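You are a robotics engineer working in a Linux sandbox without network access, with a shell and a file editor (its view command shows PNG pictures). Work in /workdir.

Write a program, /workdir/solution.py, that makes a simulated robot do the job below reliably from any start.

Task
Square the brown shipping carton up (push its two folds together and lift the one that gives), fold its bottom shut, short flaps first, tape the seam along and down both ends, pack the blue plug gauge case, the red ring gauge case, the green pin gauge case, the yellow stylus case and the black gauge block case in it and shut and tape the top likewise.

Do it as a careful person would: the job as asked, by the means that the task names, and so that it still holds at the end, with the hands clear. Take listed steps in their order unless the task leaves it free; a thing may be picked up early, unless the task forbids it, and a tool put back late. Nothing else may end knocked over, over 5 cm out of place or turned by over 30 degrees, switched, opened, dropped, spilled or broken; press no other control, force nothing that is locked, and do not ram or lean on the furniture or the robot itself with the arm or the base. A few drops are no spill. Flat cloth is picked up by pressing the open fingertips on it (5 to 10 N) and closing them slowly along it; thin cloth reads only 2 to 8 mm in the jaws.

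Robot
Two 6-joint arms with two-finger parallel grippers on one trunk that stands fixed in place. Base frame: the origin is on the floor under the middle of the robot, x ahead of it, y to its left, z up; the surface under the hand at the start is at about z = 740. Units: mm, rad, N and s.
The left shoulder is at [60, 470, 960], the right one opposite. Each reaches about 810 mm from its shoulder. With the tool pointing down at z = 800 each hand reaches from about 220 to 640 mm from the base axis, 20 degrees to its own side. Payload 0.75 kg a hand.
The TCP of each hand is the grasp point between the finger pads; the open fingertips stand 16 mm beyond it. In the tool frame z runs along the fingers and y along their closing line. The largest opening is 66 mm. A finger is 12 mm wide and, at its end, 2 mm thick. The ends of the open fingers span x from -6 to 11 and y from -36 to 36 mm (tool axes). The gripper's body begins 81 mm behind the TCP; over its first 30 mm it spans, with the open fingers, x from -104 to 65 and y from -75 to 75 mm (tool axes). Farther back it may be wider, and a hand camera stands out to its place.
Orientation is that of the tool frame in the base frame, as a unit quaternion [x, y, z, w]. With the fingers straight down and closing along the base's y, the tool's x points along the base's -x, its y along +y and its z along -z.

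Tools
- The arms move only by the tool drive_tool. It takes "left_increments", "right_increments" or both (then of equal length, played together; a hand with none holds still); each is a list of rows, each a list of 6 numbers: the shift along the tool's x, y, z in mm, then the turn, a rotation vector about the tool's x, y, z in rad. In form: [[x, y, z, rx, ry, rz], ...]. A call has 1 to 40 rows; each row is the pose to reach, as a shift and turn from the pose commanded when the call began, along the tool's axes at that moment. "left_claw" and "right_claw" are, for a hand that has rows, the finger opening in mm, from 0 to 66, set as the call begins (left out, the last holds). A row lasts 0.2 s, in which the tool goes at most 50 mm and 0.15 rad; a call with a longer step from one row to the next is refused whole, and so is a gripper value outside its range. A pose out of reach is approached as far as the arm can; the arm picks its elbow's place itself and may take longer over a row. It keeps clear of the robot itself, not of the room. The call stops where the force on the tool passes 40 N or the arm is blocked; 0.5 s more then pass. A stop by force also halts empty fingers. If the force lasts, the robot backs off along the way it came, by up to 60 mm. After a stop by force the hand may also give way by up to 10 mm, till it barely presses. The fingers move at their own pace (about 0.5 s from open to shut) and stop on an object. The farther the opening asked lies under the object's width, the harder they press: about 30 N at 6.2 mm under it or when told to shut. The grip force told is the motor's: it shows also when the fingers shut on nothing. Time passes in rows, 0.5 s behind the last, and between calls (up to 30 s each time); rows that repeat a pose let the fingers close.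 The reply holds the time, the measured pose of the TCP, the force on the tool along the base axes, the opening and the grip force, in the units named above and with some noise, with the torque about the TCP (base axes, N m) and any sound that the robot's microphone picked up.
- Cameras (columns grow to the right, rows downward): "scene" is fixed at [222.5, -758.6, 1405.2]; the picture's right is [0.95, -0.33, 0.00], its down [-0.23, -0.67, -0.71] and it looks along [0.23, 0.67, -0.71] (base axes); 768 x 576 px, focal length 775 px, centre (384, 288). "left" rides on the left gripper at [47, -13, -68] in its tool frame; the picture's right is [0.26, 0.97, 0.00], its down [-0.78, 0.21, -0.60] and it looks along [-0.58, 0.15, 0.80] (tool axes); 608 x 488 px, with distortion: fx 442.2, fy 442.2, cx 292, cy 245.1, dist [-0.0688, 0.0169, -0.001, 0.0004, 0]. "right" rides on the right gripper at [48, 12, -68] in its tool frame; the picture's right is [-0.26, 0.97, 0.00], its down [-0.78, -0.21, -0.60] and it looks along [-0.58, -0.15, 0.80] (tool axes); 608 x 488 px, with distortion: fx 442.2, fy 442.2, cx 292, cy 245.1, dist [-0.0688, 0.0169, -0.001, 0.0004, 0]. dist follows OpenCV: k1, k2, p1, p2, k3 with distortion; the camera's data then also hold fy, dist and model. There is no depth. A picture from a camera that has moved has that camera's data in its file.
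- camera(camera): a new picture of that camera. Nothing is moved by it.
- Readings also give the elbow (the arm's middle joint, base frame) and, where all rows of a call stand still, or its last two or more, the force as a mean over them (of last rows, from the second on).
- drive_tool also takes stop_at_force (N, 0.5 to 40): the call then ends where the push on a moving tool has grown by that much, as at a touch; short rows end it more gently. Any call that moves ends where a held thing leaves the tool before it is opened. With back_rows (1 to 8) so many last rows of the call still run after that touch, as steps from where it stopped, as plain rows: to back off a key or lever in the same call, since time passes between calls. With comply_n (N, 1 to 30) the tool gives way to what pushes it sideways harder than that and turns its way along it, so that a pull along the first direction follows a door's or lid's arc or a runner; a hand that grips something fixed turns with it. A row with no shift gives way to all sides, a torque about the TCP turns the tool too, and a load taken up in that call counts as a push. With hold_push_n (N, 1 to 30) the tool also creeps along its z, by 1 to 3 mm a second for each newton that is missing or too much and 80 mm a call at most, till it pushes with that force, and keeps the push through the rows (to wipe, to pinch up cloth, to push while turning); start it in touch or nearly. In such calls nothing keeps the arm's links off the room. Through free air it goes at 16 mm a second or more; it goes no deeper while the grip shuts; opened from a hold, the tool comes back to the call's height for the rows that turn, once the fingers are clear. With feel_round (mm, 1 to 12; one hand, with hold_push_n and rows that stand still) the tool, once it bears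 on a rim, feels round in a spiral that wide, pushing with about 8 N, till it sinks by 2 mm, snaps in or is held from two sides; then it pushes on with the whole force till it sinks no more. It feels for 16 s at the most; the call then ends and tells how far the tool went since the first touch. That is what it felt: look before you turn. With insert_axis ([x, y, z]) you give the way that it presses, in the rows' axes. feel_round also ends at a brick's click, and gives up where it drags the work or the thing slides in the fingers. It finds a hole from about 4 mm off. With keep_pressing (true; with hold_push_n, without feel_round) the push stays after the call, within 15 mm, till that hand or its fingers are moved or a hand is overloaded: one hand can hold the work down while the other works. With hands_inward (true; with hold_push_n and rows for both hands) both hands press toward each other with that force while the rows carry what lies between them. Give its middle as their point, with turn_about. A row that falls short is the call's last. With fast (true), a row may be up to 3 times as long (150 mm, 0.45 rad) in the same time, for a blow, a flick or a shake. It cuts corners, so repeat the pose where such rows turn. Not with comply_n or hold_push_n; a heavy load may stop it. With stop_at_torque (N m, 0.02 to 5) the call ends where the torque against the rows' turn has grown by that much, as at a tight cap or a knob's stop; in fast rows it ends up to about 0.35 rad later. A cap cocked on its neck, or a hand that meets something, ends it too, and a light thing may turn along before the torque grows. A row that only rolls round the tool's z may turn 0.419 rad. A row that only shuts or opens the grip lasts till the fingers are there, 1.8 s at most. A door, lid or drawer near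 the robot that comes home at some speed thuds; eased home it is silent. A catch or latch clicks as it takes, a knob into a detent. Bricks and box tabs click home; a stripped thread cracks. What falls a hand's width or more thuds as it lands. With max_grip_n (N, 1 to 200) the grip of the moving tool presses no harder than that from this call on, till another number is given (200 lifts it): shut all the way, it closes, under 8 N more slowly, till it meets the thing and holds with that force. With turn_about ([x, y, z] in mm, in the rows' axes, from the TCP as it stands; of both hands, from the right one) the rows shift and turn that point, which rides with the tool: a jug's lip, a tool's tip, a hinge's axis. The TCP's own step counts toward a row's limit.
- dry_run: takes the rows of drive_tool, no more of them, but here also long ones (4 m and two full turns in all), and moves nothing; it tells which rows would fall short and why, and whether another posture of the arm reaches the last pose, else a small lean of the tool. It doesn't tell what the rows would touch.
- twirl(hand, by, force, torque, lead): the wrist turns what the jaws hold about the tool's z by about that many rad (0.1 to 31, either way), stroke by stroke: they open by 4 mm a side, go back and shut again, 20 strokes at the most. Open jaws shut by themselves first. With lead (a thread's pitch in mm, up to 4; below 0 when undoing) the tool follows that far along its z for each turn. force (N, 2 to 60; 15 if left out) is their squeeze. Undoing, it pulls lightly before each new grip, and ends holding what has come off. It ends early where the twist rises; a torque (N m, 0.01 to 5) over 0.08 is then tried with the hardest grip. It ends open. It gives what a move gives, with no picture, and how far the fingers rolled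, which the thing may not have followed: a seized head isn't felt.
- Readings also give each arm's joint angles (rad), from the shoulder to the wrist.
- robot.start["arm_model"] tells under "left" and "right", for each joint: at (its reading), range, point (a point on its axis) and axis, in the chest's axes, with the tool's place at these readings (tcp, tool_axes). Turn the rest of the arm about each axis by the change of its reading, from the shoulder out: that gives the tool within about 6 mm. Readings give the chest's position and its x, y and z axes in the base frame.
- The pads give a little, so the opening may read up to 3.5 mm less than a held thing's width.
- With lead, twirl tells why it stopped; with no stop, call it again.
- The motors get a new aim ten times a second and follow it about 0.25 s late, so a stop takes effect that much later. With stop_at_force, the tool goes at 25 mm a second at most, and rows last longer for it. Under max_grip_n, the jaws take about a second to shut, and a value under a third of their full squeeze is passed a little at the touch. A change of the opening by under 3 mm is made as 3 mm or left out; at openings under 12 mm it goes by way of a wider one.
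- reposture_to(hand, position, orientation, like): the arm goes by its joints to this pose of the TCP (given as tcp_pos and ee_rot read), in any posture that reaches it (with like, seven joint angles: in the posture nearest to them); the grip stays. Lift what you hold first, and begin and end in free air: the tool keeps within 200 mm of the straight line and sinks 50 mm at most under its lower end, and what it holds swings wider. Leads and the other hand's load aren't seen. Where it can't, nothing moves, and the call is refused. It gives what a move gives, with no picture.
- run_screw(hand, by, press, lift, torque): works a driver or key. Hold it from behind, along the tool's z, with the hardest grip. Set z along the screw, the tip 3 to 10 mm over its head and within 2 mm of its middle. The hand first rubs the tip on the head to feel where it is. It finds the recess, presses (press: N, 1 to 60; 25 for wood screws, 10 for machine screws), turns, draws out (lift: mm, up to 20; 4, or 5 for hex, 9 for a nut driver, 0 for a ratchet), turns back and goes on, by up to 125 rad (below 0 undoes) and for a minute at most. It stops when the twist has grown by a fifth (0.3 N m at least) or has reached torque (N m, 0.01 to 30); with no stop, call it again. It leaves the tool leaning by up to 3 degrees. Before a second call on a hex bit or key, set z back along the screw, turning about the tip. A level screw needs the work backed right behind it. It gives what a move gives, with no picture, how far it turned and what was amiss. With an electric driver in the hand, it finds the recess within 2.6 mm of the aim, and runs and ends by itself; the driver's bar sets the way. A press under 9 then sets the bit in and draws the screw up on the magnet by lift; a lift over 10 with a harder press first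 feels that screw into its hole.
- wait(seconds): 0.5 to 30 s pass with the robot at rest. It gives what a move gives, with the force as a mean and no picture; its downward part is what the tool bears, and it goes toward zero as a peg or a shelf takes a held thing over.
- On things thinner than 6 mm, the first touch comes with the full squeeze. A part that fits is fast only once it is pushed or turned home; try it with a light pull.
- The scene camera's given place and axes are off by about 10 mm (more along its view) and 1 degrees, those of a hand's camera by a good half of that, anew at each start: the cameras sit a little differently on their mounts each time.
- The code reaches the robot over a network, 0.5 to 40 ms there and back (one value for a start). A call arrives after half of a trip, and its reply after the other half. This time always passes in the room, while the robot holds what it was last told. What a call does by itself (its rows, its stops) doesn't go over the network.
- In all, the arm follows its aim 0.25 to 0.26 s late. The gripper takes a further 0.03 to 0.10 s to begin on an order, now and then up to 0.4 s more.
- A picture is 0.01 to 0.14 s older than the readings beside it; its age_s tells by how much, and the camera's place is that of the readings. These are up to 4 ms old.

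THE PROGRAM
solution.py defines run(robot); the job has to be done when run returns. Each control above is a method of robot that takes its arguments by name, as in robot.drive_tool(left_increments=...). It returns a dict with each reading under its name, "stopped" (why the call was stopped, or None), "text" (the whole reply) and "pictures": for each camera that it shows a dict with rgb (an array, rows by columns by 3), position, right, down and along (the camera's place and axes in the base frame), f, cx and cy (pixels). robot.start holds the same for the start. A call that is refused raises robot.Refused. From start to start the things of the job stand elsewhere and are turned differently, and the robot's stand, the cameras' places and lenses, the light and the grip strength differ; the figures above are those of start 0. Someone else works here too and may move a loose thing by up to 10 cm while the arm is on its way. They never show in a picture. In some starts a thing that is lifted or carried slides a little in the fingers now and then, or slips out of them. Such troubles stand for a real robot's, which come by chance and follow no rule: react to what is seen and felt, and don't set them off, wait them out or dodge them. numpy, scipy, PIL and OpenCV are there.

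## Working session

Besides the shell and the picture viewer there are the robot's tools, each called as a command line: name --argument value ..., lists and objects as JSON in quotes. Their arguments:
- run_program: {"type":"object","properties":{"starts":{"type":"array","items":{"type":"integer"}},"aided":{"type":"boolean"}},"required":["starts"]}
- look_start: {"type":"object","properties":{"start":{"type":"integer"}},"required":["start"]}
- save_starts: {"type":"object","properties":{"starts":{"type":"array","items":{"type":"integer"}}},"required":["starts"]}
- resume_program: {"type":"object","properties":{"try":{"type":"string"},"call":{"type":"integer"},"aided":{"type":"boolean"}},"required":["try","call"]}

Start 0 reads:
time_s: 0.0
left_tcp_pos: [342.4, 87.4, 970.9]
left_ee_rot: [0.001, 1.0, 0.005, -0.005]
left_ft_force: [-0.4, 0.5, -1.1]
left_moment: [-0.02, -0.01, -0.01]
left_gripper_width: 66.0
left_finger_force: 0.0
left_joint angles: [0.934, 0.436, 0.0, 1.257, 0.003, 1.464, 0.932]
left_elbow: [166.9, 324.8, 1207.0]
right_tcp_pos: [396.3, -257.3, 974.4]
right_ee_rot: [-0.002, 1.0, -0.004, -0.004]
right_ft_force: [-0.4, 0.4, 0.5]
right_moment: [-0.03, -0.03, -0.02]
right_gripper_width: 66.0
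right_finger_force: 0.2
right_joint angles: [0.564, 0.168, 0.0, 1.644, 0.0, 1.34, 0.56]
right_elbow: [151.9, -411.9, 1246.0]
chest position: [-0.2, -0.0, 960.1]
chest axes: [[1.0, 0.0, 0.0], [0.0, 1.0, 0.0], [0.0, 0.0, 1.0]]
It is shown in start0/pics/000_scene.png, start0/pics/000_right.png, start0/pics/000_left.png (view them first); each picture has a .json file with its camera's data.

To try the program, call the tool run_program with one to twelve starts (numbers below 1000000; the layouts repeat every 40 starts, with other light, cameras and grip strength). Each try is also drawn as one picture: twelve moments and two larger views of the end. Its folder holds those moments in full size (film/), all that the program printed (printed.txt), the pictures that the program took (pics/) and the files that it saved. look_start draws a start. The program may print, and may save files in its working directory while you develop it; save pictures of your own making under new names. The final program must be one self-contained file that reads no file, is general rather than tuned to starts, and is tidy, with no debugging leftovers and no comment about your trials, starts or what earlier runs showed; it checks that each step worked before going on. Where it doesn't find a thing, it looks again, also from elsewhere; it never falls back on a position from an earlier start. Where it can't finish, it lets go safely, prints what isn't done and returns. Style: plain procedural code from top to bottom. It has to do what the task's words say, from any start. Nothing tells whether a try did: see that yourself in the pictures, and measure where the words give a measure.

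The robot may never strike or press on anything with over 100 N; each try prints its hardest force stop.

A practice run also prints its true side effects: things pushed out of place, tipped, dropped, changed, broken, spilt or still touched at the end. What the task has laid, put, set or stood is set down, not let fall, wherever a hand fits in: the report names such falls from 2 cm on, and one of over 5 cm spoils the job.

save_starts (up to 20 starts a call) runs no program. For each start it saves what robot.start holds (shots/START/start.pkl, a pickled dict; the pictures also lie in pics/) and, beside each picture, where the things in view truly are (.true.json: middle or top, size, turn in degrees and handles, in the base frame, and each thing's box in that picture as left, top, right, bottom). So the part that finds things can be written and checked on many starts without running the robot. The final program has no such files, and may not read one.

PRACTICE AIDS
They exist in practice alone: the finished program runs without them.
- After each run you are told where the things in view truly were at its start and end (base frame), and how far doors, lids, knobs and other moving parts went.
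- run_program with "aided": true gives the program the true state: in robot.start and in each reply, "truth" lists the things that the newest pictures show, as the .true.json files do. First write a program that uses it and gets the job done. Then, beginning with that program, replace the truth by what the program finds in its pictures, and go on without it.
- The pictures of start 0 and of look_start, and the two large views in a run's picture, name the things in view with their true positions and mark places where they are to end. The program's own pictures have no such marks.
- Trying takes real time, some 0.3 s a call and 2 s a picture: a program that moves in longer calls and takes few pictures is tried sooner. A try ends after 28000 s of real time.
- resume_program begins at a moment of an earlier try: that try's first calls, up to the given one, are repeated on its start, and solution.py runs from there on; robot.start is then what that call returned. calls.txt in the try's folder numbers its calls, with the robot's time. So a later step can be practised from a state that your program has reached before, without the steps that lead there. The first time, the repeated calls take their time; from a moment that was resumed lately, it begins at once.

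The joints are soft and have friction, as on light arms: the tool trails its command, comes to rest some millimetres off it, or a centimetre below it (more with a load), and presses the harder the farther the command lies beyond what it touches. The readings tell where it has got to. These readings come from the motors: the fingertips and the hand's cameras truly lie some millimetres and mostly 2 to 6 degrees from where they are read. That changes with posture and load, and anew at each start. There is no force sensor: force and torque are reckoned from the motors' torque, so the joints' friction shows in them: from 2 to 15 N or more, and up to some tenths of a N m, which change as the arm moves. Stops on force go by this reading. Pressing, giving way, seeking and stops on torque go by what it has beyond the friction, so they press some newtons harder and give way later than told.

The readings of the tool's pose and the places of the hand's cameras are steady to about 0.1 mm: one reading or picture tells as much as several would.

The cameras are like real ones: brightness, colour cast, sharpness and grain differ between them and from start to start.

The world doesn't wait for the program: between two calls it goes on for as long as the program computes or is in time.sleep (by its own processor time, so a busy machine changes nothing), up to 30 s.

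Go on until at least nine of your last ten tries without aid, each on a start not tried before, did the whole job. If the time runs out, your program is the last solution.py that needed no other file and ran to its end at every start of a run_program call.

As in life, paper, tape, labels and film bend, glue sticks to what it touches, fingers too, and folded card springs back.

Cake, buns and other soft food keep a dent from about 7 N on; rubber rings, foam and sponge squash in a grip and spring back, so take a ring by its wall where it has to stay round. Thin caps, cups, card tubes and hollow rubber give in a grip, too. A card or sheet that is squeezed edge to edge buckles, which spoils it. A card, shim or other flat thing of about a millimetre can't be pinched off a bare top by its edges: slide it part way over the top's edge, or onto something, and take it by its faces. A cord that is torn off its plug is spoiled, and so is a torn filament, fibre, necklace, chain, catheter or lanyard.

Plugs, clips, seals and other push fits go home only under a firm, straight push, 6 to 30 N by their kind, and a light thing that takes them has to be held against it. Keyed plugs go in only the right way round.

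```bash
cd /workdir; ls -laR . | head -60; nproc; free -g; python3 -c "import numpy, scipy, cv2, PIL; print(numpy.__version__, scipy.__version__, cv2.__version__, PIL.__version__)"; cat start0/pics/*.json
```

```text
.:
total 16
drwxr-xr-x  4 agent agent 4096 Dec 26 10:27 .
drwxr-xr-x 22 root  root  4096 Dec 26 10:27 ..
drwxr-xr-x  2 agent agent 4096 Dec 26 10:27 pics
drwxr-xr-x  3 agent agent 4096 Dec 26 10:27 start0

./pics:
total 8
drwxr-xr-x 2 agent agent 4096 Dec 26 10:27 .
drwxr-xr-x 4 agent agent 4096 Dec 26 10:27 ..

./start0:
total 12
drwxr-xr-x 3 agent agent 4096 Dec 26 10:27 .
drwxr-xr-x 4 agent agent 4096 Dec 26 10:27 ..
drwxr-xr-x 2 agent agent 4096 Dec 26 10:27 pics

./start0/pics:
total 1536
drwxr-xr-x 2 agent agent   4096 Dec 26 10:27 .
drwxr-xr-x 3 agent agent   4096 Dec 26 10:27 ..
-rw-r--r-- 1 agent agent    272 Jan  1  1970 000_left.json
-rw-r--r-- 1 agent agent 427199 Jan  1  1970 000_left.png
-rw-r--r-- 1 agent agent    277 Jan  1  1970 000_right.json
-rw-r--r-- 1 agent agent 446938 Jan  1  1970 000_right.png
-rw-r--r-- 1 agent agent    197 Jan  1  1970 000_scene.json
-rw-r--r-- 1 agent agent 668138 Jan  1  1970 000_scene.png
2
               total        used        free      shared  buff/cache   available
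Mem:               3           0           3           0           0           3
Swap:              0           0           0
2.3.5 1.16.1 4.12.0 12.3.0
{"position": [295.5, 74.8, 1038.8], "right": [-0.2549, 0.9669, 0.0126], "down": [0.7834, 0.1988, 0.5889], "along": [0.5669, 0.1599, -0.8081], "f": 442.2, "cx": 292.0, "cy": 245.1, "fy": 442.2, "dist": [-0.0688, 0.0169, -0.001, 0.0004, 0], "model": "radial", "age_s": 0.12}{"position": [349.5, -245.0, 1042.1], "right": [0.2528, 0.9675, -0.0082], "down": [0.7819, -0.1993, 0.5906], "along": [0.5698, -0.1558, -0.8069], "f": 442.2, "cx": 292.0, "cy": 245.1, "fy": 442.2, "dist": [-0.0688, 0.0169, -0.001, 0.0004, 0], "model": "radial", "age_s": 0.105}{"position": [222.5, -758.6, 1405.2], "right": [0.9456, -0.3254, 0.0], "down": [-0.2295, -0.6667, -0.7091], "along": [0.2308, 0.6705, -0.7051], "f": 775.2, "cx": 384.0, "cy": 288.0, "age_s": 0.106}
```

View /workdir/start0/pics/000_scene.png

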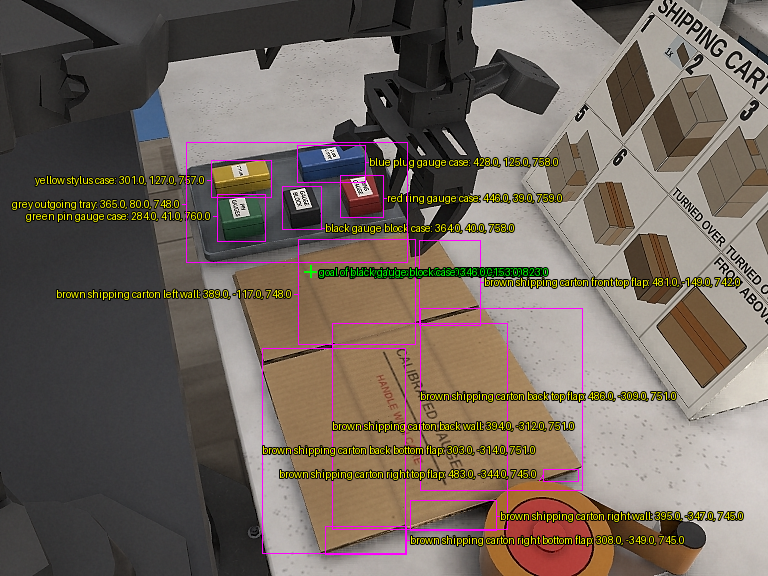

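View /workdir/start0/pics/000_right.png

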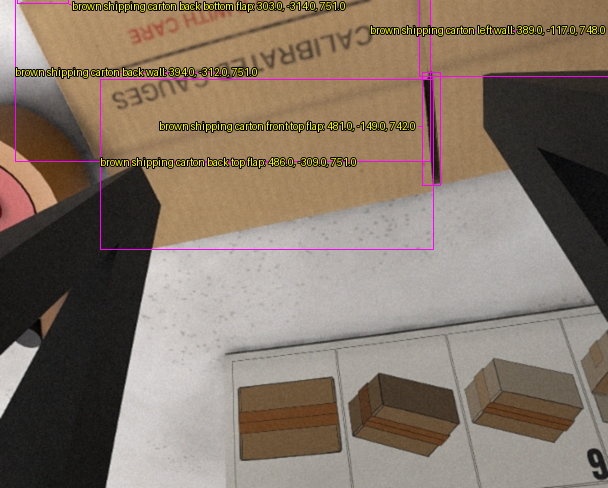

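View /workdir/start0/pics/000_left.png

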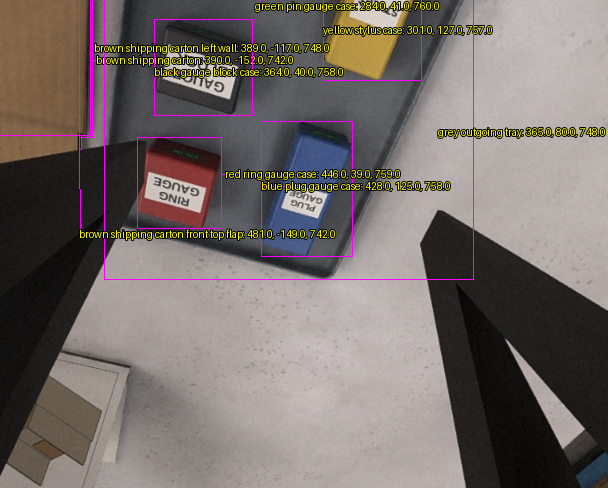

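save_starts --starts '[0,1,2,3,4,5,6,7,8,9,10,11,12,13,14,15,16,17,18,19]'

```text
shots/0: start.pkl, pics/000_scene.true.json, pics/000_right.true.json, pics/000_left.true.json
shots/1: start.pkl, pics/000_scene.true.json, pics/000_right.true.json, pics/000_left.true.json
shots/2: start.pkl, pics/000_scene.true.json, pics/000_right.true.json, pics/000_left.true.json
shots/3: start.pkl, pics/000_scene.true.json, pics/000_right.true.json, pics/000_left.true.json
shots/4: start.pkl, pics/000_scene.true.json, pics/000_right.true.json, pics/000_left.true.json
shots/5: start.pkl, pics/000_scene.true.json, pics/000_right.true.json, pics/000_left.true.json
shots/6: start.pkl, pics/000_scene.true.json, pics/000_right.true.json, pics/000_left.true.json
shots/7: start.pkl, pics/000_scene.true.json, pics/000_right.true.json, pics/000_left.true.json
shots/8: start.pkl, pics/000_scene.true.json, pics/000_right.true.json, pics/000_left.true.json
shots/9: start.pkl, pics/000_scene.true.json, pics/000_right.true.json, pics/000_left.true.json
shots/10: start.pkl, pics/000_scene.true.json, pics/000_right.true.json, pics/000_left.true.json
shots/11: start.pkl, pics/000_scene.true.json, pics/000_right.true.json, pics/000_left.true.json
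shots/12: start.pkl, pics/000_scene.true.json, pics/000_right.true.json, pics/000_left.true.json
shots/13: start.pkl, pics/000_scene.true.json, pics/000_right.true.json, pics/000_left.true.json
shots/14: start.pkl, pics/000_scene.true.json, pics/000_right.true.json, pics/000_left.true.json
shots/15: start.pkl, pics/000_scene.true.json, pics/000_right.true.json, pics/000_left.true.json
shots/16: start.pkl, pics/000_scene.true.json, pics/000_right.true.json, pics/000_left.true.json
shots/17: start.pkl, pics/000_scene.true.json, pics/000_right.true.json, pics/000_left.true.json
shots/18: start.pkl, pics/000_scene.true.json, pics/000_right.true.json, pics/000_left.true.json
shots/19: start.pkl, pics/000_scene.true.json, pics/000_right.true.json, pics/000_left.true.json
```

look_start --start 1

```text
time_s: 0.0
left_tcp_pos: [369.4, 195.9, 968.9]
left_ee_rot: [0.001, 1.0, 0.003, -0.003]
left_ft_force: [0.8, 0.2, -0.4]
left_moment: [0.01, -0.01, 0.01]
left_gripper_width: 65.9
left_finger_force: 0.0
left_joint angles: [0.724, 0.222, 0.0, 1.588, 0.0, 1.342, 0.723]
left_elbow: [153.2, 388.1, 1240.1]
right_tcp_pos: [345.3, -77.7, 979.5]
right_ee_rot: [0.0, 1.0, -0.005, -0.004]
right_ft_force: [0.1, 0.4, -0.7]
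right_moment: [-0.03, 0.01, 0.02]
right_gripper_width: 65.9
right_finger_force: 0.0
right_joint angles: [0.942, 0.468, 0.0, 1.175, 0.0, 1.513, 0.941]
right_elbow: [171.1, -318.1, 1201.1]
chest position: [-0.1, 0.2, 959.9]
chest axes: [[1.0, -0.0002, 0.0], [0.0002, 1.0, 0.0], [0.0, 0.0, 1.0]]
pictures: runs/002_start1/pics/000_scene.png, runs/002_start1/pics/000_right.png, runs/002_start1/pics/000_left.png
```

```bash
cd /workdir; ls -R shots/0; cat shots/0/pics/000_scene.true.json; echo; python3 -c "
import pickle
s=pickle.load(open('shots/0/start.pkl','rb'))
for k,v in s.items():
    if k=='pictures':
        for c,p in v.items(): print(c,{a:(b if a!='rgb' else b.shape) for a,b in p.items()})
    else: print(k,':',v)
"
```

```text
shots/0:
pics
start.pkl

shots/0/pics:
000_left.json
000_left.png
000_left.true.json
000_right.json
000_right.png
000_right.true.json
000_scene.json
000_scene.png
000_scene.true.json
{"time_s": 0.0, "things": [{"name": "brown shipping carton", "centre": [390.0, -152.0, 742.0], "size": [230.0, 101.0, 4.0], "yaw": -88.0, "tilt": 0, "foot_top_z": [740.0, 743.0]}, {"name": "blue plug gauge case", "centre": [428.0, 125.0, 758.0], "size": [36.0, 90.0, 28.0], "yaw": -91.0, "tilt": 0, "foot_top_z": [744.0, 772.0], "box": [297, 145, 365, 182]}, {"name": "brown shipping carton inside", "top": [346.0, -153.0, 823.0], "size": [218.0, 148.0], "yaw": -88.0}, {"name": "red ring gauge case", "centre": [446.0, 39.0, 759.0], "size": [48.0, 48.0, 30.0], "yaw": -91.0, "tilt": 0, "foot_top_z": [744.0, 774.0], "box": [340, 175, 383, 217]}, {"name": "green pin gauge case", "centre": [284.0, 41.0, 760.0], "size": [48.0, 52.0, 32.0], "yaw": -91.0, "tilt": 0, "foot_top_z": [744.0, 776.0], "box": [217, 194, 265, 241]}, {"name": "yellow stylus case", "centre": [301.0,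 127.0, 757.0], "size": [36.0, 75.0, 26.0], "yaw": -91.0, "tilt": 0, "foot_top_z": [744.0, 770.0], "box": [211, 160, 271, 197]}, {"name": "black gauge block case", "centre": [364.0, 40.0, 758.0], "size": [50.0, 40.0, 28.0], "yaw": -91.0, "tilt": 0, "foot_top_z": [744.0, 772.0], "box": [282, 186, 321, 229]}, {"name": "grey outgoing tray", "centre": [365.0, 80.0, 748.0], "size": [190.0, 270.0, 16.0], "yaw": -91.0, "tilt": 0, "foot_top_z": [740.0, 756.0], "box": [186, 142, 407, 262]}, {"name": "brown shipping carton back wall", "centre": [394.0, -312.0, 751.0], "moves": "turns", "axis": [-1.0, -0.03, 0.0], "pivot": [398.0, -427.0, 749.0], "now": 178.0, "shut_open": [90.0, 0.0], "box": [332, 323, 507, 529]}, {"name": "brown shipping carton back top flap", "centre": [486.0, -309.0, 751.0], "handles": [[518.0, -308.0, 751.0]], "moves": "turns", "axis": [-0.03, 1.0, 0.0], "pivot": [445.0, -310.0, 751.0], "now": 0.0, "shut_open": [90.0, 0.0], "box": [420, 308, 582, 490]}, {"name": "brown shipping carton right wall", "centre": [395.0, -347.0, 745.0], "moves": "turns", "axis": [-1.0, -0.03, 0.0], "pivot": [393.0, -267.0, 743.0], "now": 2.0, "shut_open": [90.0, 0.0], "box": [410, 500, 496, 530]}, {"name": "brown shipping carton back bottom flap", "centre": [303.0, -314.0, 751.0], "handles": [[272.0, -352.0, 751.0]], "moves": "turns", "axis": [0.03, -1.0, 0.0], "pivot": [344.0, -313.0, 751.0], "now": 0.0, "shut_open": [90.0, 0.0], "box": [262, 348, 405, 553]}, {"name": "brown shipping carton right top flap", "centre": [483.0, -344.0, 745.0], "handles": [[515.0, -343.0, 745.0]], "moves": "turns", "axis": [0.03, -1.0, 0.03], "pivot": [442.0, -345.0, 745.0], "now": -0.0, "shut_open": [90.0, 0.0], "box": [543, 469, 578, 481]}, {"name": "brown shipping carton right bottom flap", "centre":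 [308.0, -349.0, 745.0], "handles": [[275.0, -324.0, 744.0]], "moves": "turns", "axis": [-0.03, 1.0, -0.03], "pivot": [349.0, -348.0, 745.0], "now": -0.0, "shut_open": [90.0, 0.0], "box": [325, 526, 406, 554]}, {"name": "brown shipping carton left wall", "centre": [389.0, -117.0, 748.0], "moves": "turns", "axis": [-1.0, -0.03, 0.0], "pivot": [391.0, -197.0, 749.0], "now": 2.0, "shut_open": [90.0, 0.0], "box": [298, 239, 415, 344]}, {"name": "brown shipping carton front top flap", "centre": [481.0, -149.0, 742.0], "handles": [[514.0, -148.0, 742.0]], "moves": "turns", "axis": [0.03, -1.0, 0.0], "pivot": [441.0, -150.0, 742.0], "now": 0.0, "shut_open": [90.0, 0.0], "box": [419, 240, 480, 325]}]}
stopped : None
text : time_s: 0.0
left_tcp_pos: [342.4, 87.4, 970.9]
left_ee_rot: [0.001, 1.0, 0.005, -0.005]
left_ft_force: [-0.4, 0.5, -1.1]
left_moment: [-0.02, -0.01, -0.01]
left_gripper_width: 66.0
left_finger_force: 0.0
left_joint angles: [0.934, 0.436, 0.0, 1.257, 0.003, 1.464, 0.932]
left_elbow: [166.9, 324.8, 1207.0]
right_tcp_pos: [396.3, -257.3, 974.4]
right_ee_rot: [-0.002, 1.0, -0.004, -0.004]
right_ft_force: [-0.4, 0.4, 0.5]
right_moment: [-0.03, -0.03, -0.02]
right_gripper_width: 66.0
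right_finger_force: 0.2
right_joint angles: [0.564, 0.168, 0.0, 1.644, 0.0, 1.34, 0.56]
right_elbow: [151.9, -411.9, 1246.0]
chest position: [-0.2, -0.0, 960.1]
chest axes: [[1.0, 0.0, 0.0], [0.0, 1.0, 0.0], [0.0, 0.0, 1.0]]
time_s : 0.0
left_tcp_pos : [342.4, 87.4, 970.9]
left_ee_rot : [0.001, 1.0, 0.005, -0.005]
left_ft_force : [-0.4, 0.5, -1.1]
left_moment : [-0.02, -0.01, -0.01]
left_gripper_width : 66.0
left_finger_force : 0.0
left_joint angles : [0.934, 0.436, 0.0, 1.257, 0.003, 1.464, 0.932]
left_elbow : [166.9, 324.8, 1207.0]
right_tcp_pos : [396.3, -257.3, 974.4]
right_ee_rot : [-0.002, 1.0, -0.004, -0.004]
right_ft_force : [-0.4, 0.4, 0.5]
right_moment : [-0.03, -0.03, -0.02]
right_gripper_width : 66.0
right_finger_force : 0.2
right_joint angles : [0.564, 0.168, 0.0, 1.644, 0.0, 1.34, 0.56]
right_elbow : [151.9, -411.9, 1246.0]
chest position : [-0.2, -0.0, 960.1]
chest axes : [[1.0, 0.0, 0.0], [0.0, 1.0, 0.0], [0.0, 0.0, 1.0]]
scene {'position': array([ 222.5, -758.6, 1405.2]), 'right': array([ 0.9456, -0.3254,  0.    ]), 'down': array([-0.2295, -0.6667, -0.7091]), 'along': array([ 0.2308,  0.6705, -0.7051]), 'f': 775.2, 'cx': 384.0, 'cy': 288.0, 'age_s': 0.106, 'rgb': (576, 768, 3)}
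right {'position': array([ 349.5, -245. , 1042.1]), 'right': array([ 0.2528,  0.9675, -0.0082]), 'down': array([ 0.7819, -0.1993,  0.5906]), 'along': array([ 0.5698, -0.1558, -0.8069]), 'f': 442.2, 'cx': 292.0, 'cy': 245.1, 'fy': 442.2, 'dist': array([-0.0688,  0.0169, -0.001 ,  0.0004,  0.    ]), 'model': 'radial', 'age_s': 0.105, 'rgb': (488, 608, 3)}
left {'position': array([ 295.5,   74.8, 1038.8]), 'right': array([-0.2549,  0.9669,  0.0126]), 'down': array([0.7834, 0.1988, 0.5889]), 'along': array([ 0.5669,  0.1599, -0.8081]), 'f': 442.2, 'cx': 292.0, 'cy': 245.1, 'fy': 442.2, 'dist': array([-0.0688,  0.0169, -0.001 ,  0.0004,  0.    ]), 'model': 'radial', 'age_s': 0.12, 'rgb': (488, 608, 3)}
arm_model : {'left': {'at': [0.9334, 0.43563, 0.0, 1.25646, 0.00401, 1.46381, 0.93131], 'range': [[-3.05433, 3.05433], [-1.81514, 1.22173], [0.0, 0.0], [0.03491, 3.10669], [-3.05433, 3.05433], [-1.8326, 2.19911], [-3.05433, 3.05433]], 'point': [[60.0, 470.0, -48.0], [60.0, 470.0, 0.0], [60.0, 470.0, 0.0], [167.5, 324.9, 246.8], [285.6, 165.3, 222.6], [344.7, 85.5, 210.5], [343.4, 86.5, 105.8]], 'axis': [[0.0, 0.0, -1.0], [0.8037, 0.595, 0.0], [0.0, 0.0, 0.0], [0.8037, 0.595, 0.0], [-0.5907, 0.7978, 0.1211], [0.8034, 0.5954, -0.004], [0.0117, -0.0092, 0.9999]], 'slides': [False, False, False, False, False, False, False], 'tcp': [342.4, 87.4, 10.8], 'tool_axes': [[-0.9999, 0.0009, 0.011], [0.001, 1.0, 0.0092], [-0.011, 0.0092, -0.9999]]}, 'right': {'at': [0.56426, 0.16755, 0.0, 1.64462, -0.0007, 1.34059, 0.56043], 'range': [[-3.05433, 3.05433], [-1.81514, 1.22173], [0.0, 0.0], [0.03491, 3.10669], [-3.05433, 3.05433], [-1.8326, 2.19911], [-3.05433, 3.05433]], 'point': [[60.0, -470.0, -48.0], [60.0, -470.0, 0.0], [60.0, -470.0, 0.0], [151.9, -411.8, 285.9], [316.0, -308.0, 238.1],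 [398.0, -256.0, 214.2], [397.1, -256.7, 109.4]], 'axis': [[0.0, 0.0, 1.0], [-0.5349, 0.8449, 0.0], [0.0, 0.0, 0.0], [-0.5349, 0.8449, 0.0], [0.8204, 0.5194, -0.239], [-0.535, 0.8448, -0.0007], [-0.009, -0.0066, -0.9999]], 'slides': [False, False, False, False, False, False, False], 'tcp': [396.3, -257.3, 14.4], 'tool_axes': [[-1.0, -0.0033, 0.0083], [-0.0033, 1.0, -0.0065], [-0.0082, -0.0066, -0.9999]]}}
```

View /workdir/runs/002_start1/pics/000_scene.png

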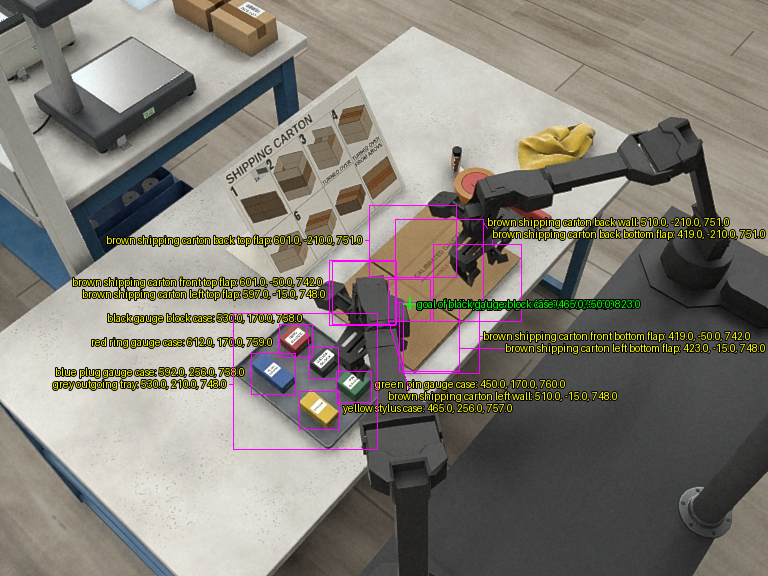

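save_starts --starts '[20,21,22,23,24,25,26,27,28,29,30,31,32,33,34,35,36,37,38,39]'

```text
shots/20: start.pkl, pics/000_scene.true.json, pics/000_right.true.json, pics/000_left.true.json
shots/21: start.pkl, pics/000_scene.true.json, pics/000_right.true.json, pics/000_left.true.json
shots/22: start.pkl, pics/000_scene.true.json, pics/000_right.true.json, pics/000_left.true.json
shots/23: start.pkl, pics/000_scene.true.json, pics/000_right.true.json, pics/000_left.true.json
shots/24: start.pkl, pics/000_scene.true.json, pics/000_right.true.json, pics/000_left.true.json
shots/25: start.pkl, pics/000_scene.true.json, pics/000_right.true.json, pics/000_left.true.json
shots/26: start.pkl, pics/000_scene.true.json, pics/000_right.true.json, pics/000_left.true.json
shots/27: start.pkl, pics/000_scene.true.json, pics/000_right.true.json, pics/000_left.true.json
shots/28: start.pkl, pics/000_scene.true.json, pics/000_right.true.json, pics/000_left.true.json
shots/29: start.pkl, pics/000_scene.true.json, pics/000_right.true.json, pics/000_left.true.json
shots/30: start.pkl, pics/000_scene.true.json, pics/000_right.true.json, pics/000_left.true.json
shots/31: start.pkl, pics/000_scene.true.json, pics/000_right.true.json, pics/000_left.true.json
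shots/32: start.pkl, pics/000_scene.true.json, pics/000_right.true.json, pics/000_left.true.json
shots/33: start.pkl, pics/000_scene.true.json, pics/000_right.true.json, pics/000_left.true.json
shots/34: start.pkl, pics/000_scene.true.json, pics/000_right.true.json, pics/000_left.true.json
shots/35: start.pkl, pics/000_scene.true.json, pics/000_right.true.json, pics/000_left.true.json
shots/36: start.pkl, pics/000_scene.true.json, pics/000_right.true.json, pics/000_left.true.json
shots/37: start.pkl, pics/000_scene.true.json, pics/000_right.true.json, pics/000_left.true.json
shots/38: start.pkl, pics/000_scene.true.json, pics/000_right.true.json, pics/000_left.true.json
shots/39: start.pkl, pics/000_scene.true.json, pics/000_right.true.json, pics/000_left.true.json
```

```bash
cd /workdir; mkdir -p tmp; cat > tmp/mont.py <<'E'
import pickle, numpy as np, cv2, sys
def load(i): return pickle.load(open(f'/workdir/shots/{i}/start.pkl','rb'))
for k in range(0,40,20):
    ims=[]
    for i in range(k,k+20):
        im=load(i)['pictures']['scene']['rgb'].copy()
        im=cv2.resize(im,(384,288),interpolation=cv2.INTER_AREA)
        cv2.putText(im,str(i),(5,25),0,0.9,(255,255,0),2)
        ims.append(im)
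    rows=[np.hstack(ims[j:j+5]) for j in range(0,20,5)]
    cv2.imwrite(f'/workdir/tmp/m{k}.png',np.vstack(rows)[:,:,::-1])
E
python3 tmp/mont.py
python3 - <<'E'
import json,pickle,numpy as np
for i in range(40):
    t={}
    for c in ['scene','left','right']:
        for x in json.load(open(f'/workdir/shots/{i}/pics/000_{c}.true.json'))['things']: t[x['name']]=x
    s=pickle.load(open(f'/workdir/shots/{i}/start.pkl','rb'))
    def f(n):
        if n not in t: return '-'
        return f"{t[n]['centre']} {t[n].get('yaw')}"
    print(i,'carton',f('brown shipping carton'),t['brown shipping carton']['size'],'tray',f('grey outgoing tray'),[ (n,t[n]['centre'],t[n].get('yaw')) for n in t if 'carton' not in n and 'case' not in n and 'tray' not in n], s['pictures']['scene']['position'])
E
```

```text
0 carton [390.0, -152.0, 742.0] -88.0 [230.0, 101.0, 4.0] tray [365.0, 80.0, 748.0] -91.0 [] [ 222.5 -758.6 1405.2]
1 carton [510.0, -50.0, 742.0] -90.0 [230.0, 101.0, 4.0] tray [530.0, 210.0, 748.0] -90.0 [] [-115.2  732.7 2155.5]
2 carton [509.0, -1.0, 742.0] -106.0 [230.0, 101.0, 4.0] tray [412.0, 254.0, 748.0] 91.0 [] [  31.8 1256.1 1857.9]
3 carton [438.0, -116.0, 742.0] -93.0 [230.0, 101.0, 4.0] tray [398.0, 173.0, 748.0] -5.0 [] [-103.3  -28.7 2051. ]
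4 carton [499.0, -171.0, 742.0] -72.0 [230.0, 101.0, 4.0] tray [488.0, 119.0, 748.0] -89.0 [] [  60.  -698.3 1869.6]
5 carton [453.0, -106.0, 742.0] -106.0 [230.0, 101.0, 4.0] tray [480.0, 160.0, 748.0] -90.0 [] [ 464.9 -709.8 1456.8]
6 carton [394.0, -172.0, 742.0] -98.0 [230.0, 101.0, 4.0] tray [412.0, 112.0, 748.0] -105.0 [] [  172.4 -1323.6  1927.2]
7 carton [500.0, -200.0, 742.0] -80.0 [230.0, 101.0, 4.0] tray [525.0, 62.0, 748.0] -85.0 [] [ 239.4 -685.3 1508.6]Traceback (most recent call last):
  File "<stdin>", line 10, in <module>
KeyError: 'brown shipping carton'
```

View /workdir/tmp/m0.png

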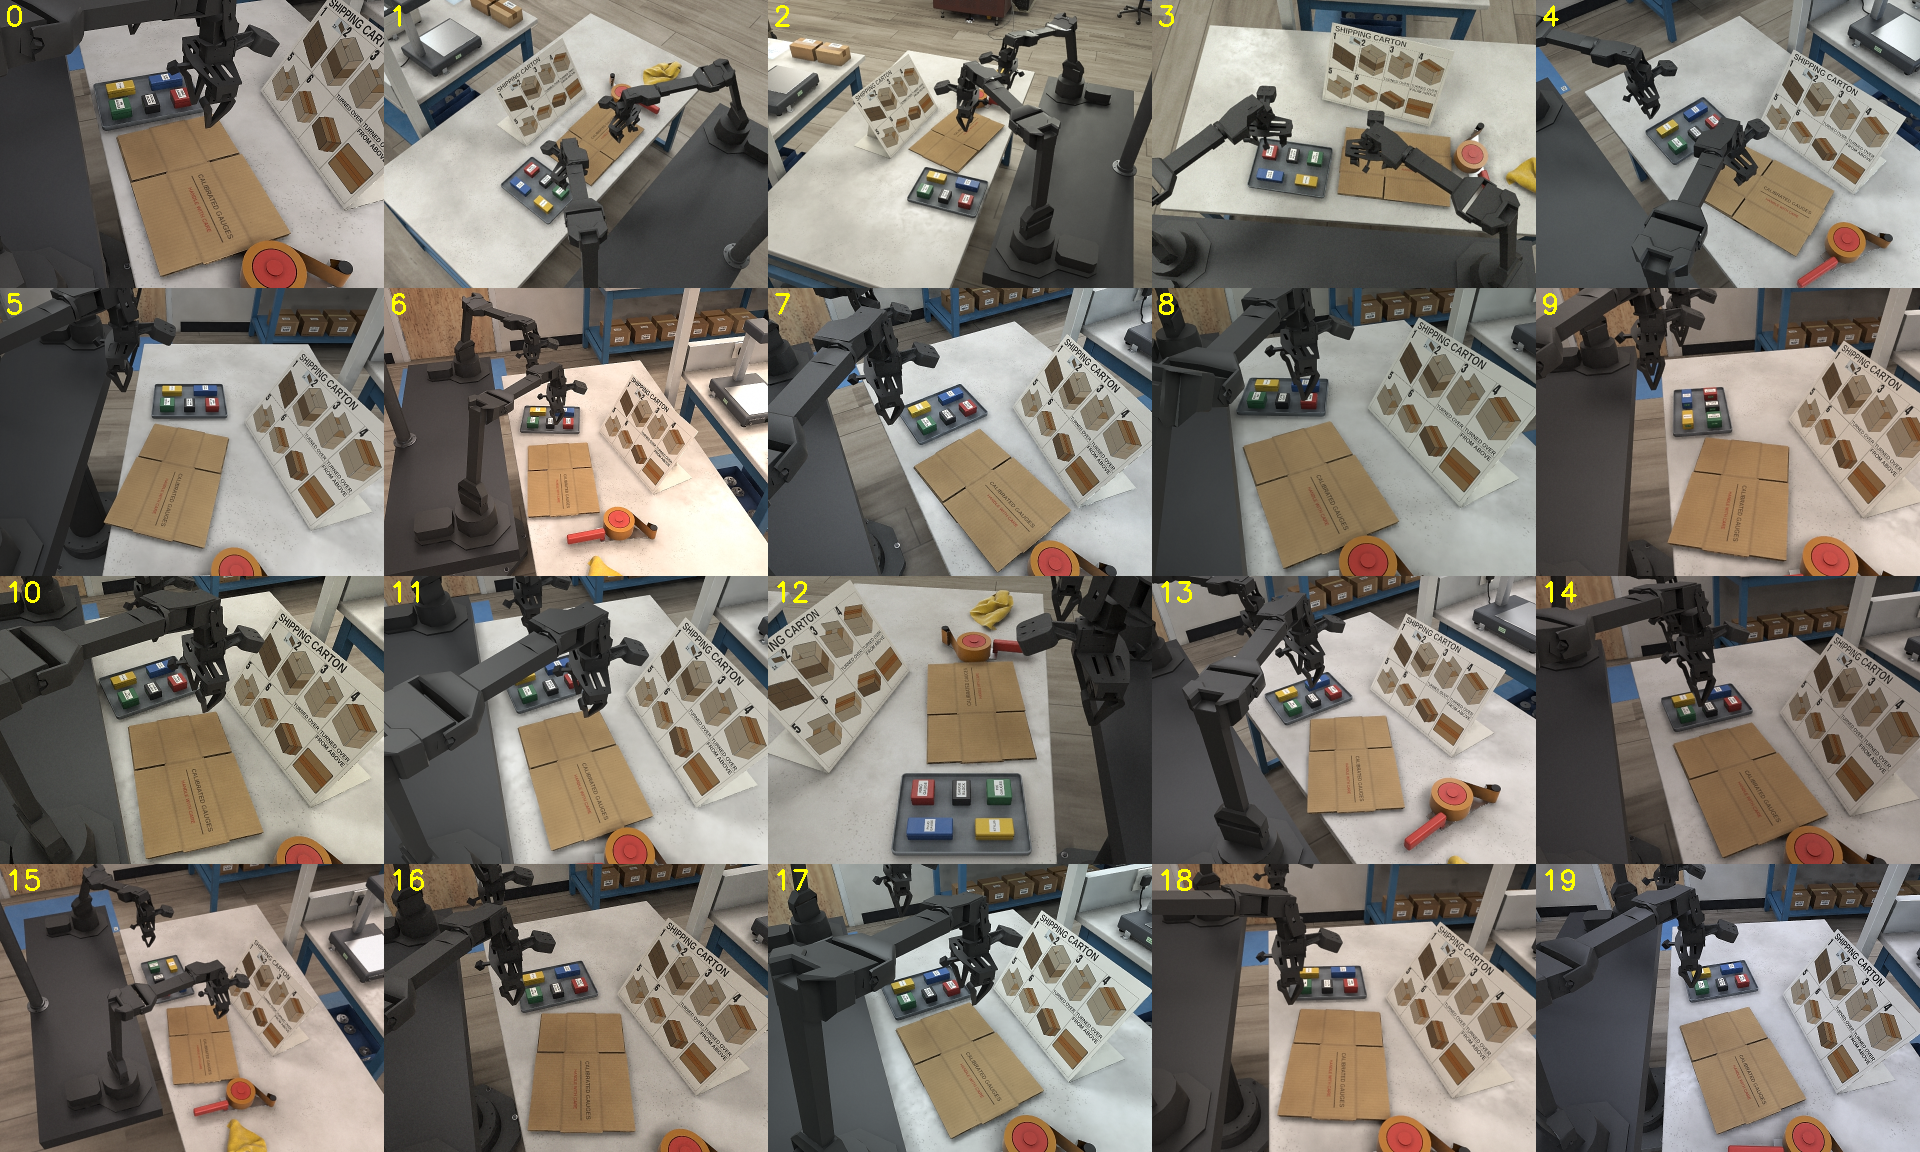

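View /workdir/tmp/m20.png

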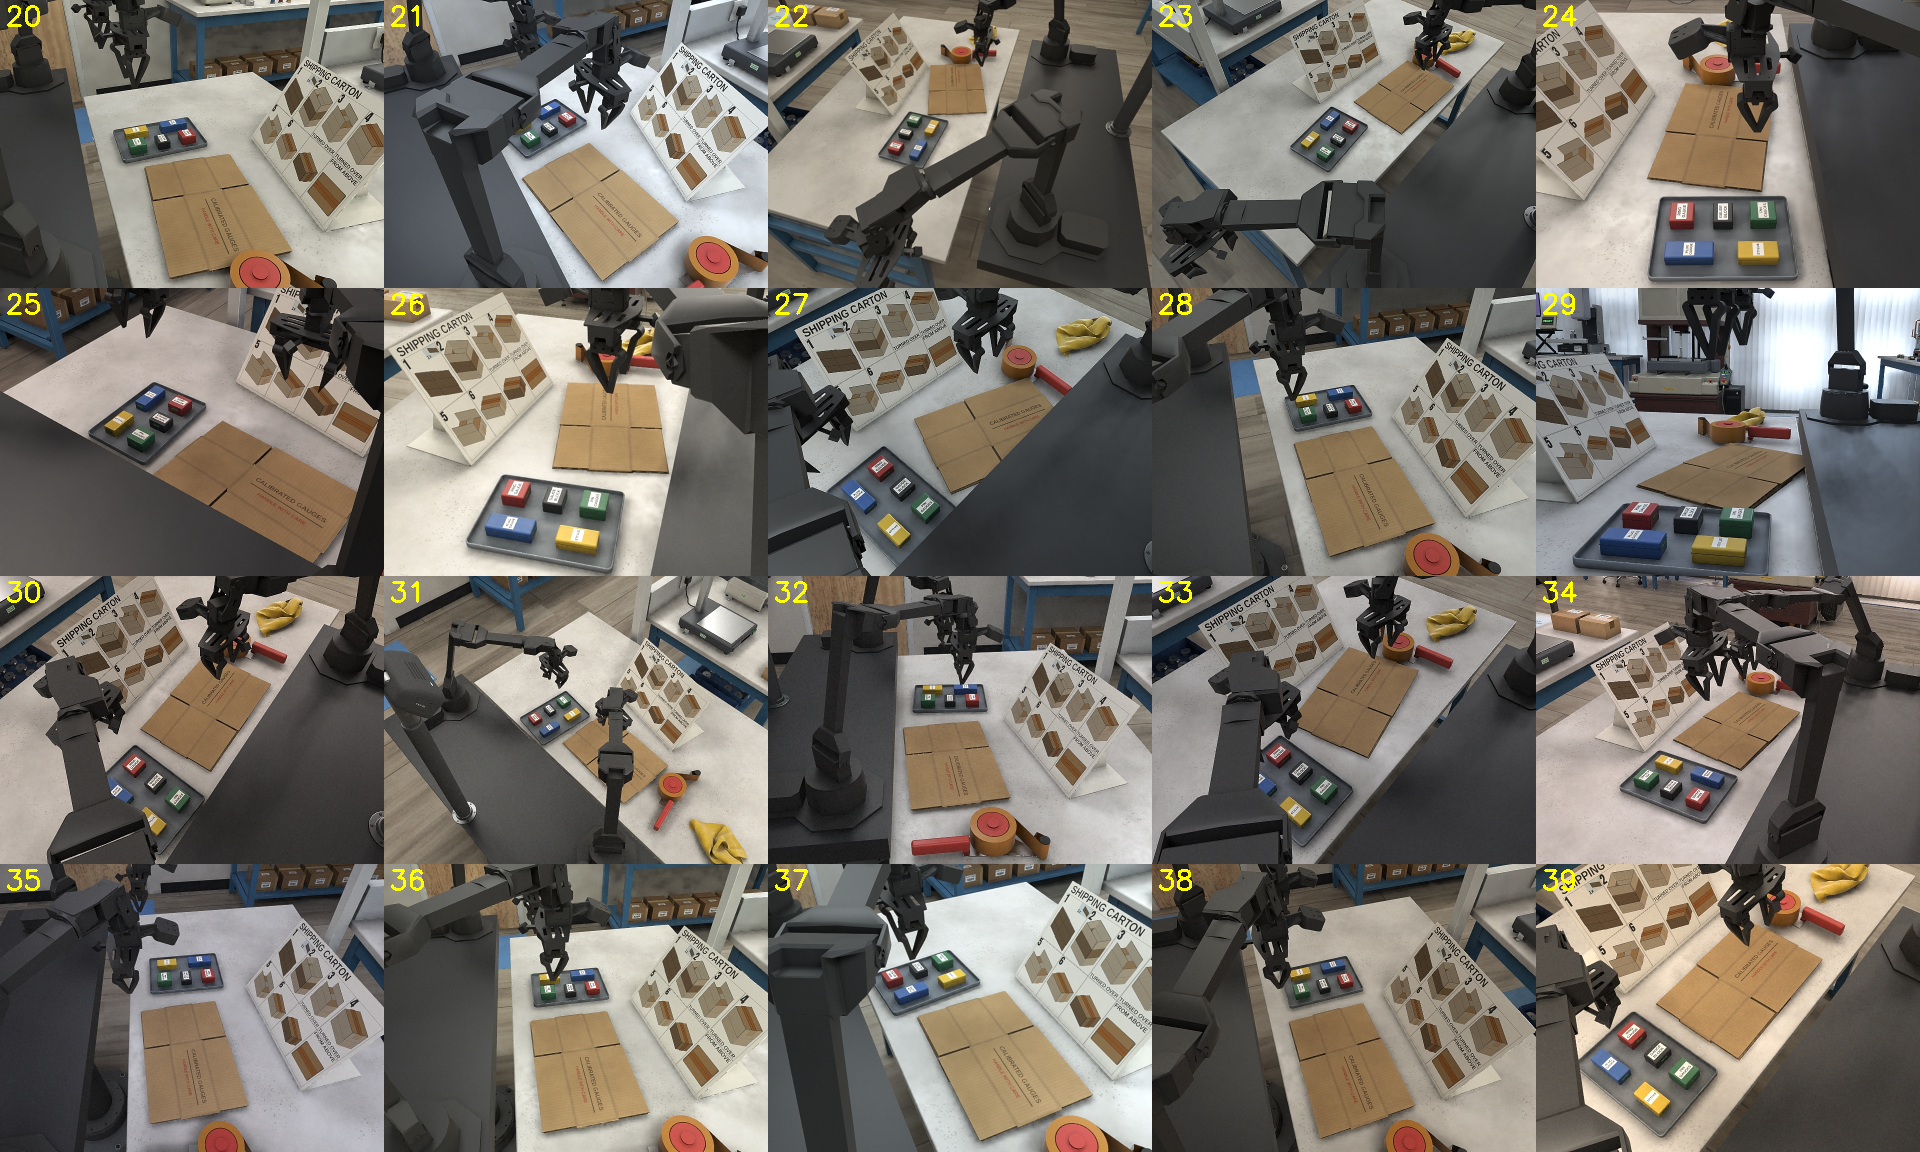

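```bash
cd /workdir; python3 - <<'E'
import json,pickle,numpy as np
names=set()
for i in range(40):
    t={}
    for c in ['scene','left','right']:
        for x in json.load(open(f'/workdir/shots/{i}/pics/000_{c}.true.json'))['things']: t[x['name']]=x
    names|=set(t)
    s=pickle.load(open(f'/workdir/shots/{i}/start.pkl','rb'))
    def f(n):
        if n not in t: return '-'
        return f"{t[n]['centre'][:2]} {t[n].get('yaw')}"
    print(i,'C',f('brown shipping carton'),'BW',f('brown shipping carton back wall'),'T',f('grey outgoing tray'),[ (n,t[n]['centre'],t[n].get('yaw')) for n in t if 'carton' not in n and 'case' not in n and 'tray' not in n], s['pictures']['scene']['position'].round())
print(names)
E
```

```text
0 C [390.0, -152.0] -88.0 BW [394.0, -312.0] None T [365.0, 80.0] -91.0 [] [ 222. -759. 1405.]
1 C [510.0, -50.0] -90.0 BW [510.0, -210.0] None T [530.0, 210.0] -90.0 [] [-115.  733. 2156.]
2 C [509.0, -1.0] -106.0 BW [466.0, -155.0] None T [412.0, 254.0] 91.0 [] [  32. 1256. 1858.]
3 C [438.0, -116.0] -93.0 BW [430.0, -276.0] None T [398.0, 173.0] -5.0 [] [-103.  -29. 2051.]
4 C [499.0, -171.0] -72.0 BW [549.0, -323.0] None T [488.0, 119.0] -89.0 [] [  60. -698. 1870.]
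5 C [453.0, -106.0] -106.0 BW [410.0, -260.0] None T [480.0, 160.0] -90.0 [] [ 465. -710. 1457.]
6 C [394.0, -172.0] -98.0 BW [371.0, -331.0] None T [412.0, 112.0] -105.0 [] [  172. -1324.  1927.]
7 C [500.0, -200.0] -80.0 BW [529.0, -357.0] None T [525.0, 62.0] -85.0 [] [ 239. -685. 1509.]
8 C - BW [360.0, -189.0] None T [349.0, 260.0] -109.0 [] [ 245. -670. 1383.]
9 C [477.0, -90.0] -110.0 BW [423.0, -240.0] None T [398.0, 213.0] -4.0 [] [ 322. -742. 1401.]
10 C [360.0, -222.0] -94.0 BW [348.0, -382.0] None T [331.0, 49.0] -81.0 [] [ 213. -772. 1485.]
11 C [384.0, -158.0] -88.0 BW [390.0, -318.0] None T [379.0, 116.0] -82.0 [] [ 255. -681. 1518.]
12 C [456.0, -151.0] -79.0 BW [486.0, -308.0] None T [465.0, 104.0] -82.0 [] [ 393.  526. 1436.]
13 C - BW [409.0, -345.0] None T [485.0, 67.0] -92.0 [] [  -4. -971. 1652.]
14 C [465.0, -141.0] -87.0 BW [474.0, -301.0] None T [476.0, 116.0] -88.0 [] [ 227. -764. 1373.]
15 C [429.0, -239.0] -101.0 BW [398.0, -396.0] None T [371.0, 74.0] -178.0 [] [   78. -1190.  2136.]
16 C [496.0, -158.0] -108.0 BW [446.0, -310.0] None T [483.0, 105.0] -91.0 [] [ 326. -687. 1510.]
17 C [380.0, -134.0] -84.0 BW [396.0, -293.0] None T - [] [ 182. -713. 1443.]
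18 C [476.0, -214.0] -102.0 BW [443.0, -370.0] None T [478.0, 54.0] -96.0 [] [ 359. -842. 1408.]
19 C [416.0, -144.0] -75.0 BW [457.0, -299.0] None T [419.0, 155.0] -82.0 [] [ 353. -703. 1480.]
20 C [453.0, -208.0] -97.0 BW [435.0, -367.0] None T [419.0, 51.0] -90.0 [] [ 193. -860. 1310.]
21 C [354.0, -210.0] -82.0 BW [375.0, -369.0] None T [362.0, 73.0] -77.0 [] [  79. -731. 1461.]
22 C [456.0, -132.0] -72.0 BW [507.0, -283.0] None T [541.0, 168.0] -4.0 [] [ 134.  887. 1577.]
23 C [447.0, -195.0] -93.0 BW [439.0, -355.0] None T - [] [ -26.  661. 1704.]
24 C [404.0, -80.0] -97.0 BW [383.0, -239.0] None T [370.0, 169.0] -88.0 [] [ 350.  623. 1391.]
25 C [345.0, -146.0] -97.0 BW [325.0, -304.0] None T [380.0, 110.0] -90.0 [] [-202. -440. 1417.]
26 C [339.0, -165.0] -76.0 BW [379.0, -320.0] None T [385.0, 119.0] -84.0 [] [ 175.  574. 1306.]
27 C [314.0, -8.0] -113.0 BW [251.0, -156.0] None T [330.0, 260.0] -90.0 [] [ -33.  422. 1541.]
28 C [460.0, -100.0] -90.0 BW [460.0, -260.0] None T [480.0, 160.0] -90.0 [] [ 246. -706. 1404.]
29 C [369.0, -149.0] -114.0 BW [303.0, -295.0] None T [380.0, 110.0] -90.0 [] [ 242.  655. 1046.]
30 C [360.0, -50.0] -90.0 BW [360.0, -210.0] None T [339.0, 221.0] -95.0 [] [  38.  393. 1573.]
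31 C [423.0, -91.0] -92.0 BW [417.0, -251.0] None T [367.0, 154.0] 84.0 [] [-299. -724. 2196.]
32 C - BW [347.0, -325.0] None T [375.0, 119.0] -94.0 [] [  256. -1168.  1492.]
33 C [442.0, -114.0] -79.0 BW [472.0, -271.0] None T [395.0, 165.0] -90.0 [] [  39.  385. 1504.]
34 C [408.0, -5.0] -100.0 BW [380.0, -162.0] None T - [] [ -27.  975. 1478.]
35 C [446.0, -66.0] -87.0 BW [456.0, -225.0] None T [480.0, 210.0] -90.0 [] [ 402. -598. 1509.]
36 C [409.0, -158.0] -89.0 BW [411.0, -318.0] None T [431.0, 114.0] -90.0 [] [ 296. -758. 1421.]
37 C [439.0, -66.0] -91.0 BW [435.0, -226.0] None T [384.0, 183.0] 95.0 [] [ 111. -661. 1428.]
38 C [410.0, -100.0] -90.0 BW [410.0, -260.0] None T [430.0, 160.0] -90.0 [] [ 255. -599. 1531.]
39 C [410.0, -100.0] -90.0 BW [410.0, -260.0] None T [430.0, 160.0] -90.0 [] [  53.  365. 1541.]
{'brown shipping carton inside', 'red ring gauge case', 'brown shipping carton left bottom flap', 'green pin gauge case', 'brown shipping carton back top flap', 'blue plug gauge case', 'brown shipping carton right wall', 'brown shipping carton right top flap', 'brown shipping carton front bottom flap', 'grey outgoing tray', 'brown shipping carton right bottom flap', 'brown shipping carton back wall', 'brown shipping carton back bottom flap', 'brown shipping carton left top flap', 'yellow stylus case', 'brown shipping carton left wall', 'brown shipping carton', 'black gauge block case', 'brown shipping carton front top flap'}
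```

```bash
cd /workdir; cat > tmp/crop.py <<'E'
import pickle, numpy as np, cv2, sys
def load(i): return pickle.load(open(f'/workdir/shots/{i}/start.pkl','rb'))
def c(i,x0,y0,x1,y1,W=640,H=480):
    im=load(i)['pictures']['scene']['rgb'][y0:y1,x0:x1]
    return cv2.resize(im,(W,H),interpolation=cv2.INTER_CUBIC)
a=np.hstack([c(13,480,380,720,560),c(4,500,410,720,575),c(32,270,410,520,575)])
b=np.hstack([c(29,300,220,540,340),c(12,320,60,540,200),c(6,340,400,580,560)])
cv2.imwrite('/workdir/tmp/a.png',np.vstack([a,b])[:,:,::-1])
a=np.hstack([c(3,330,30,630,260,960,720),c(26,0,0,400,360,960,720)])
cv2.imwrite('/workdir/tmp/b.png',a[:,:,::-1])
E
python3 tmp/crop.py
```

```text
(no output)
```

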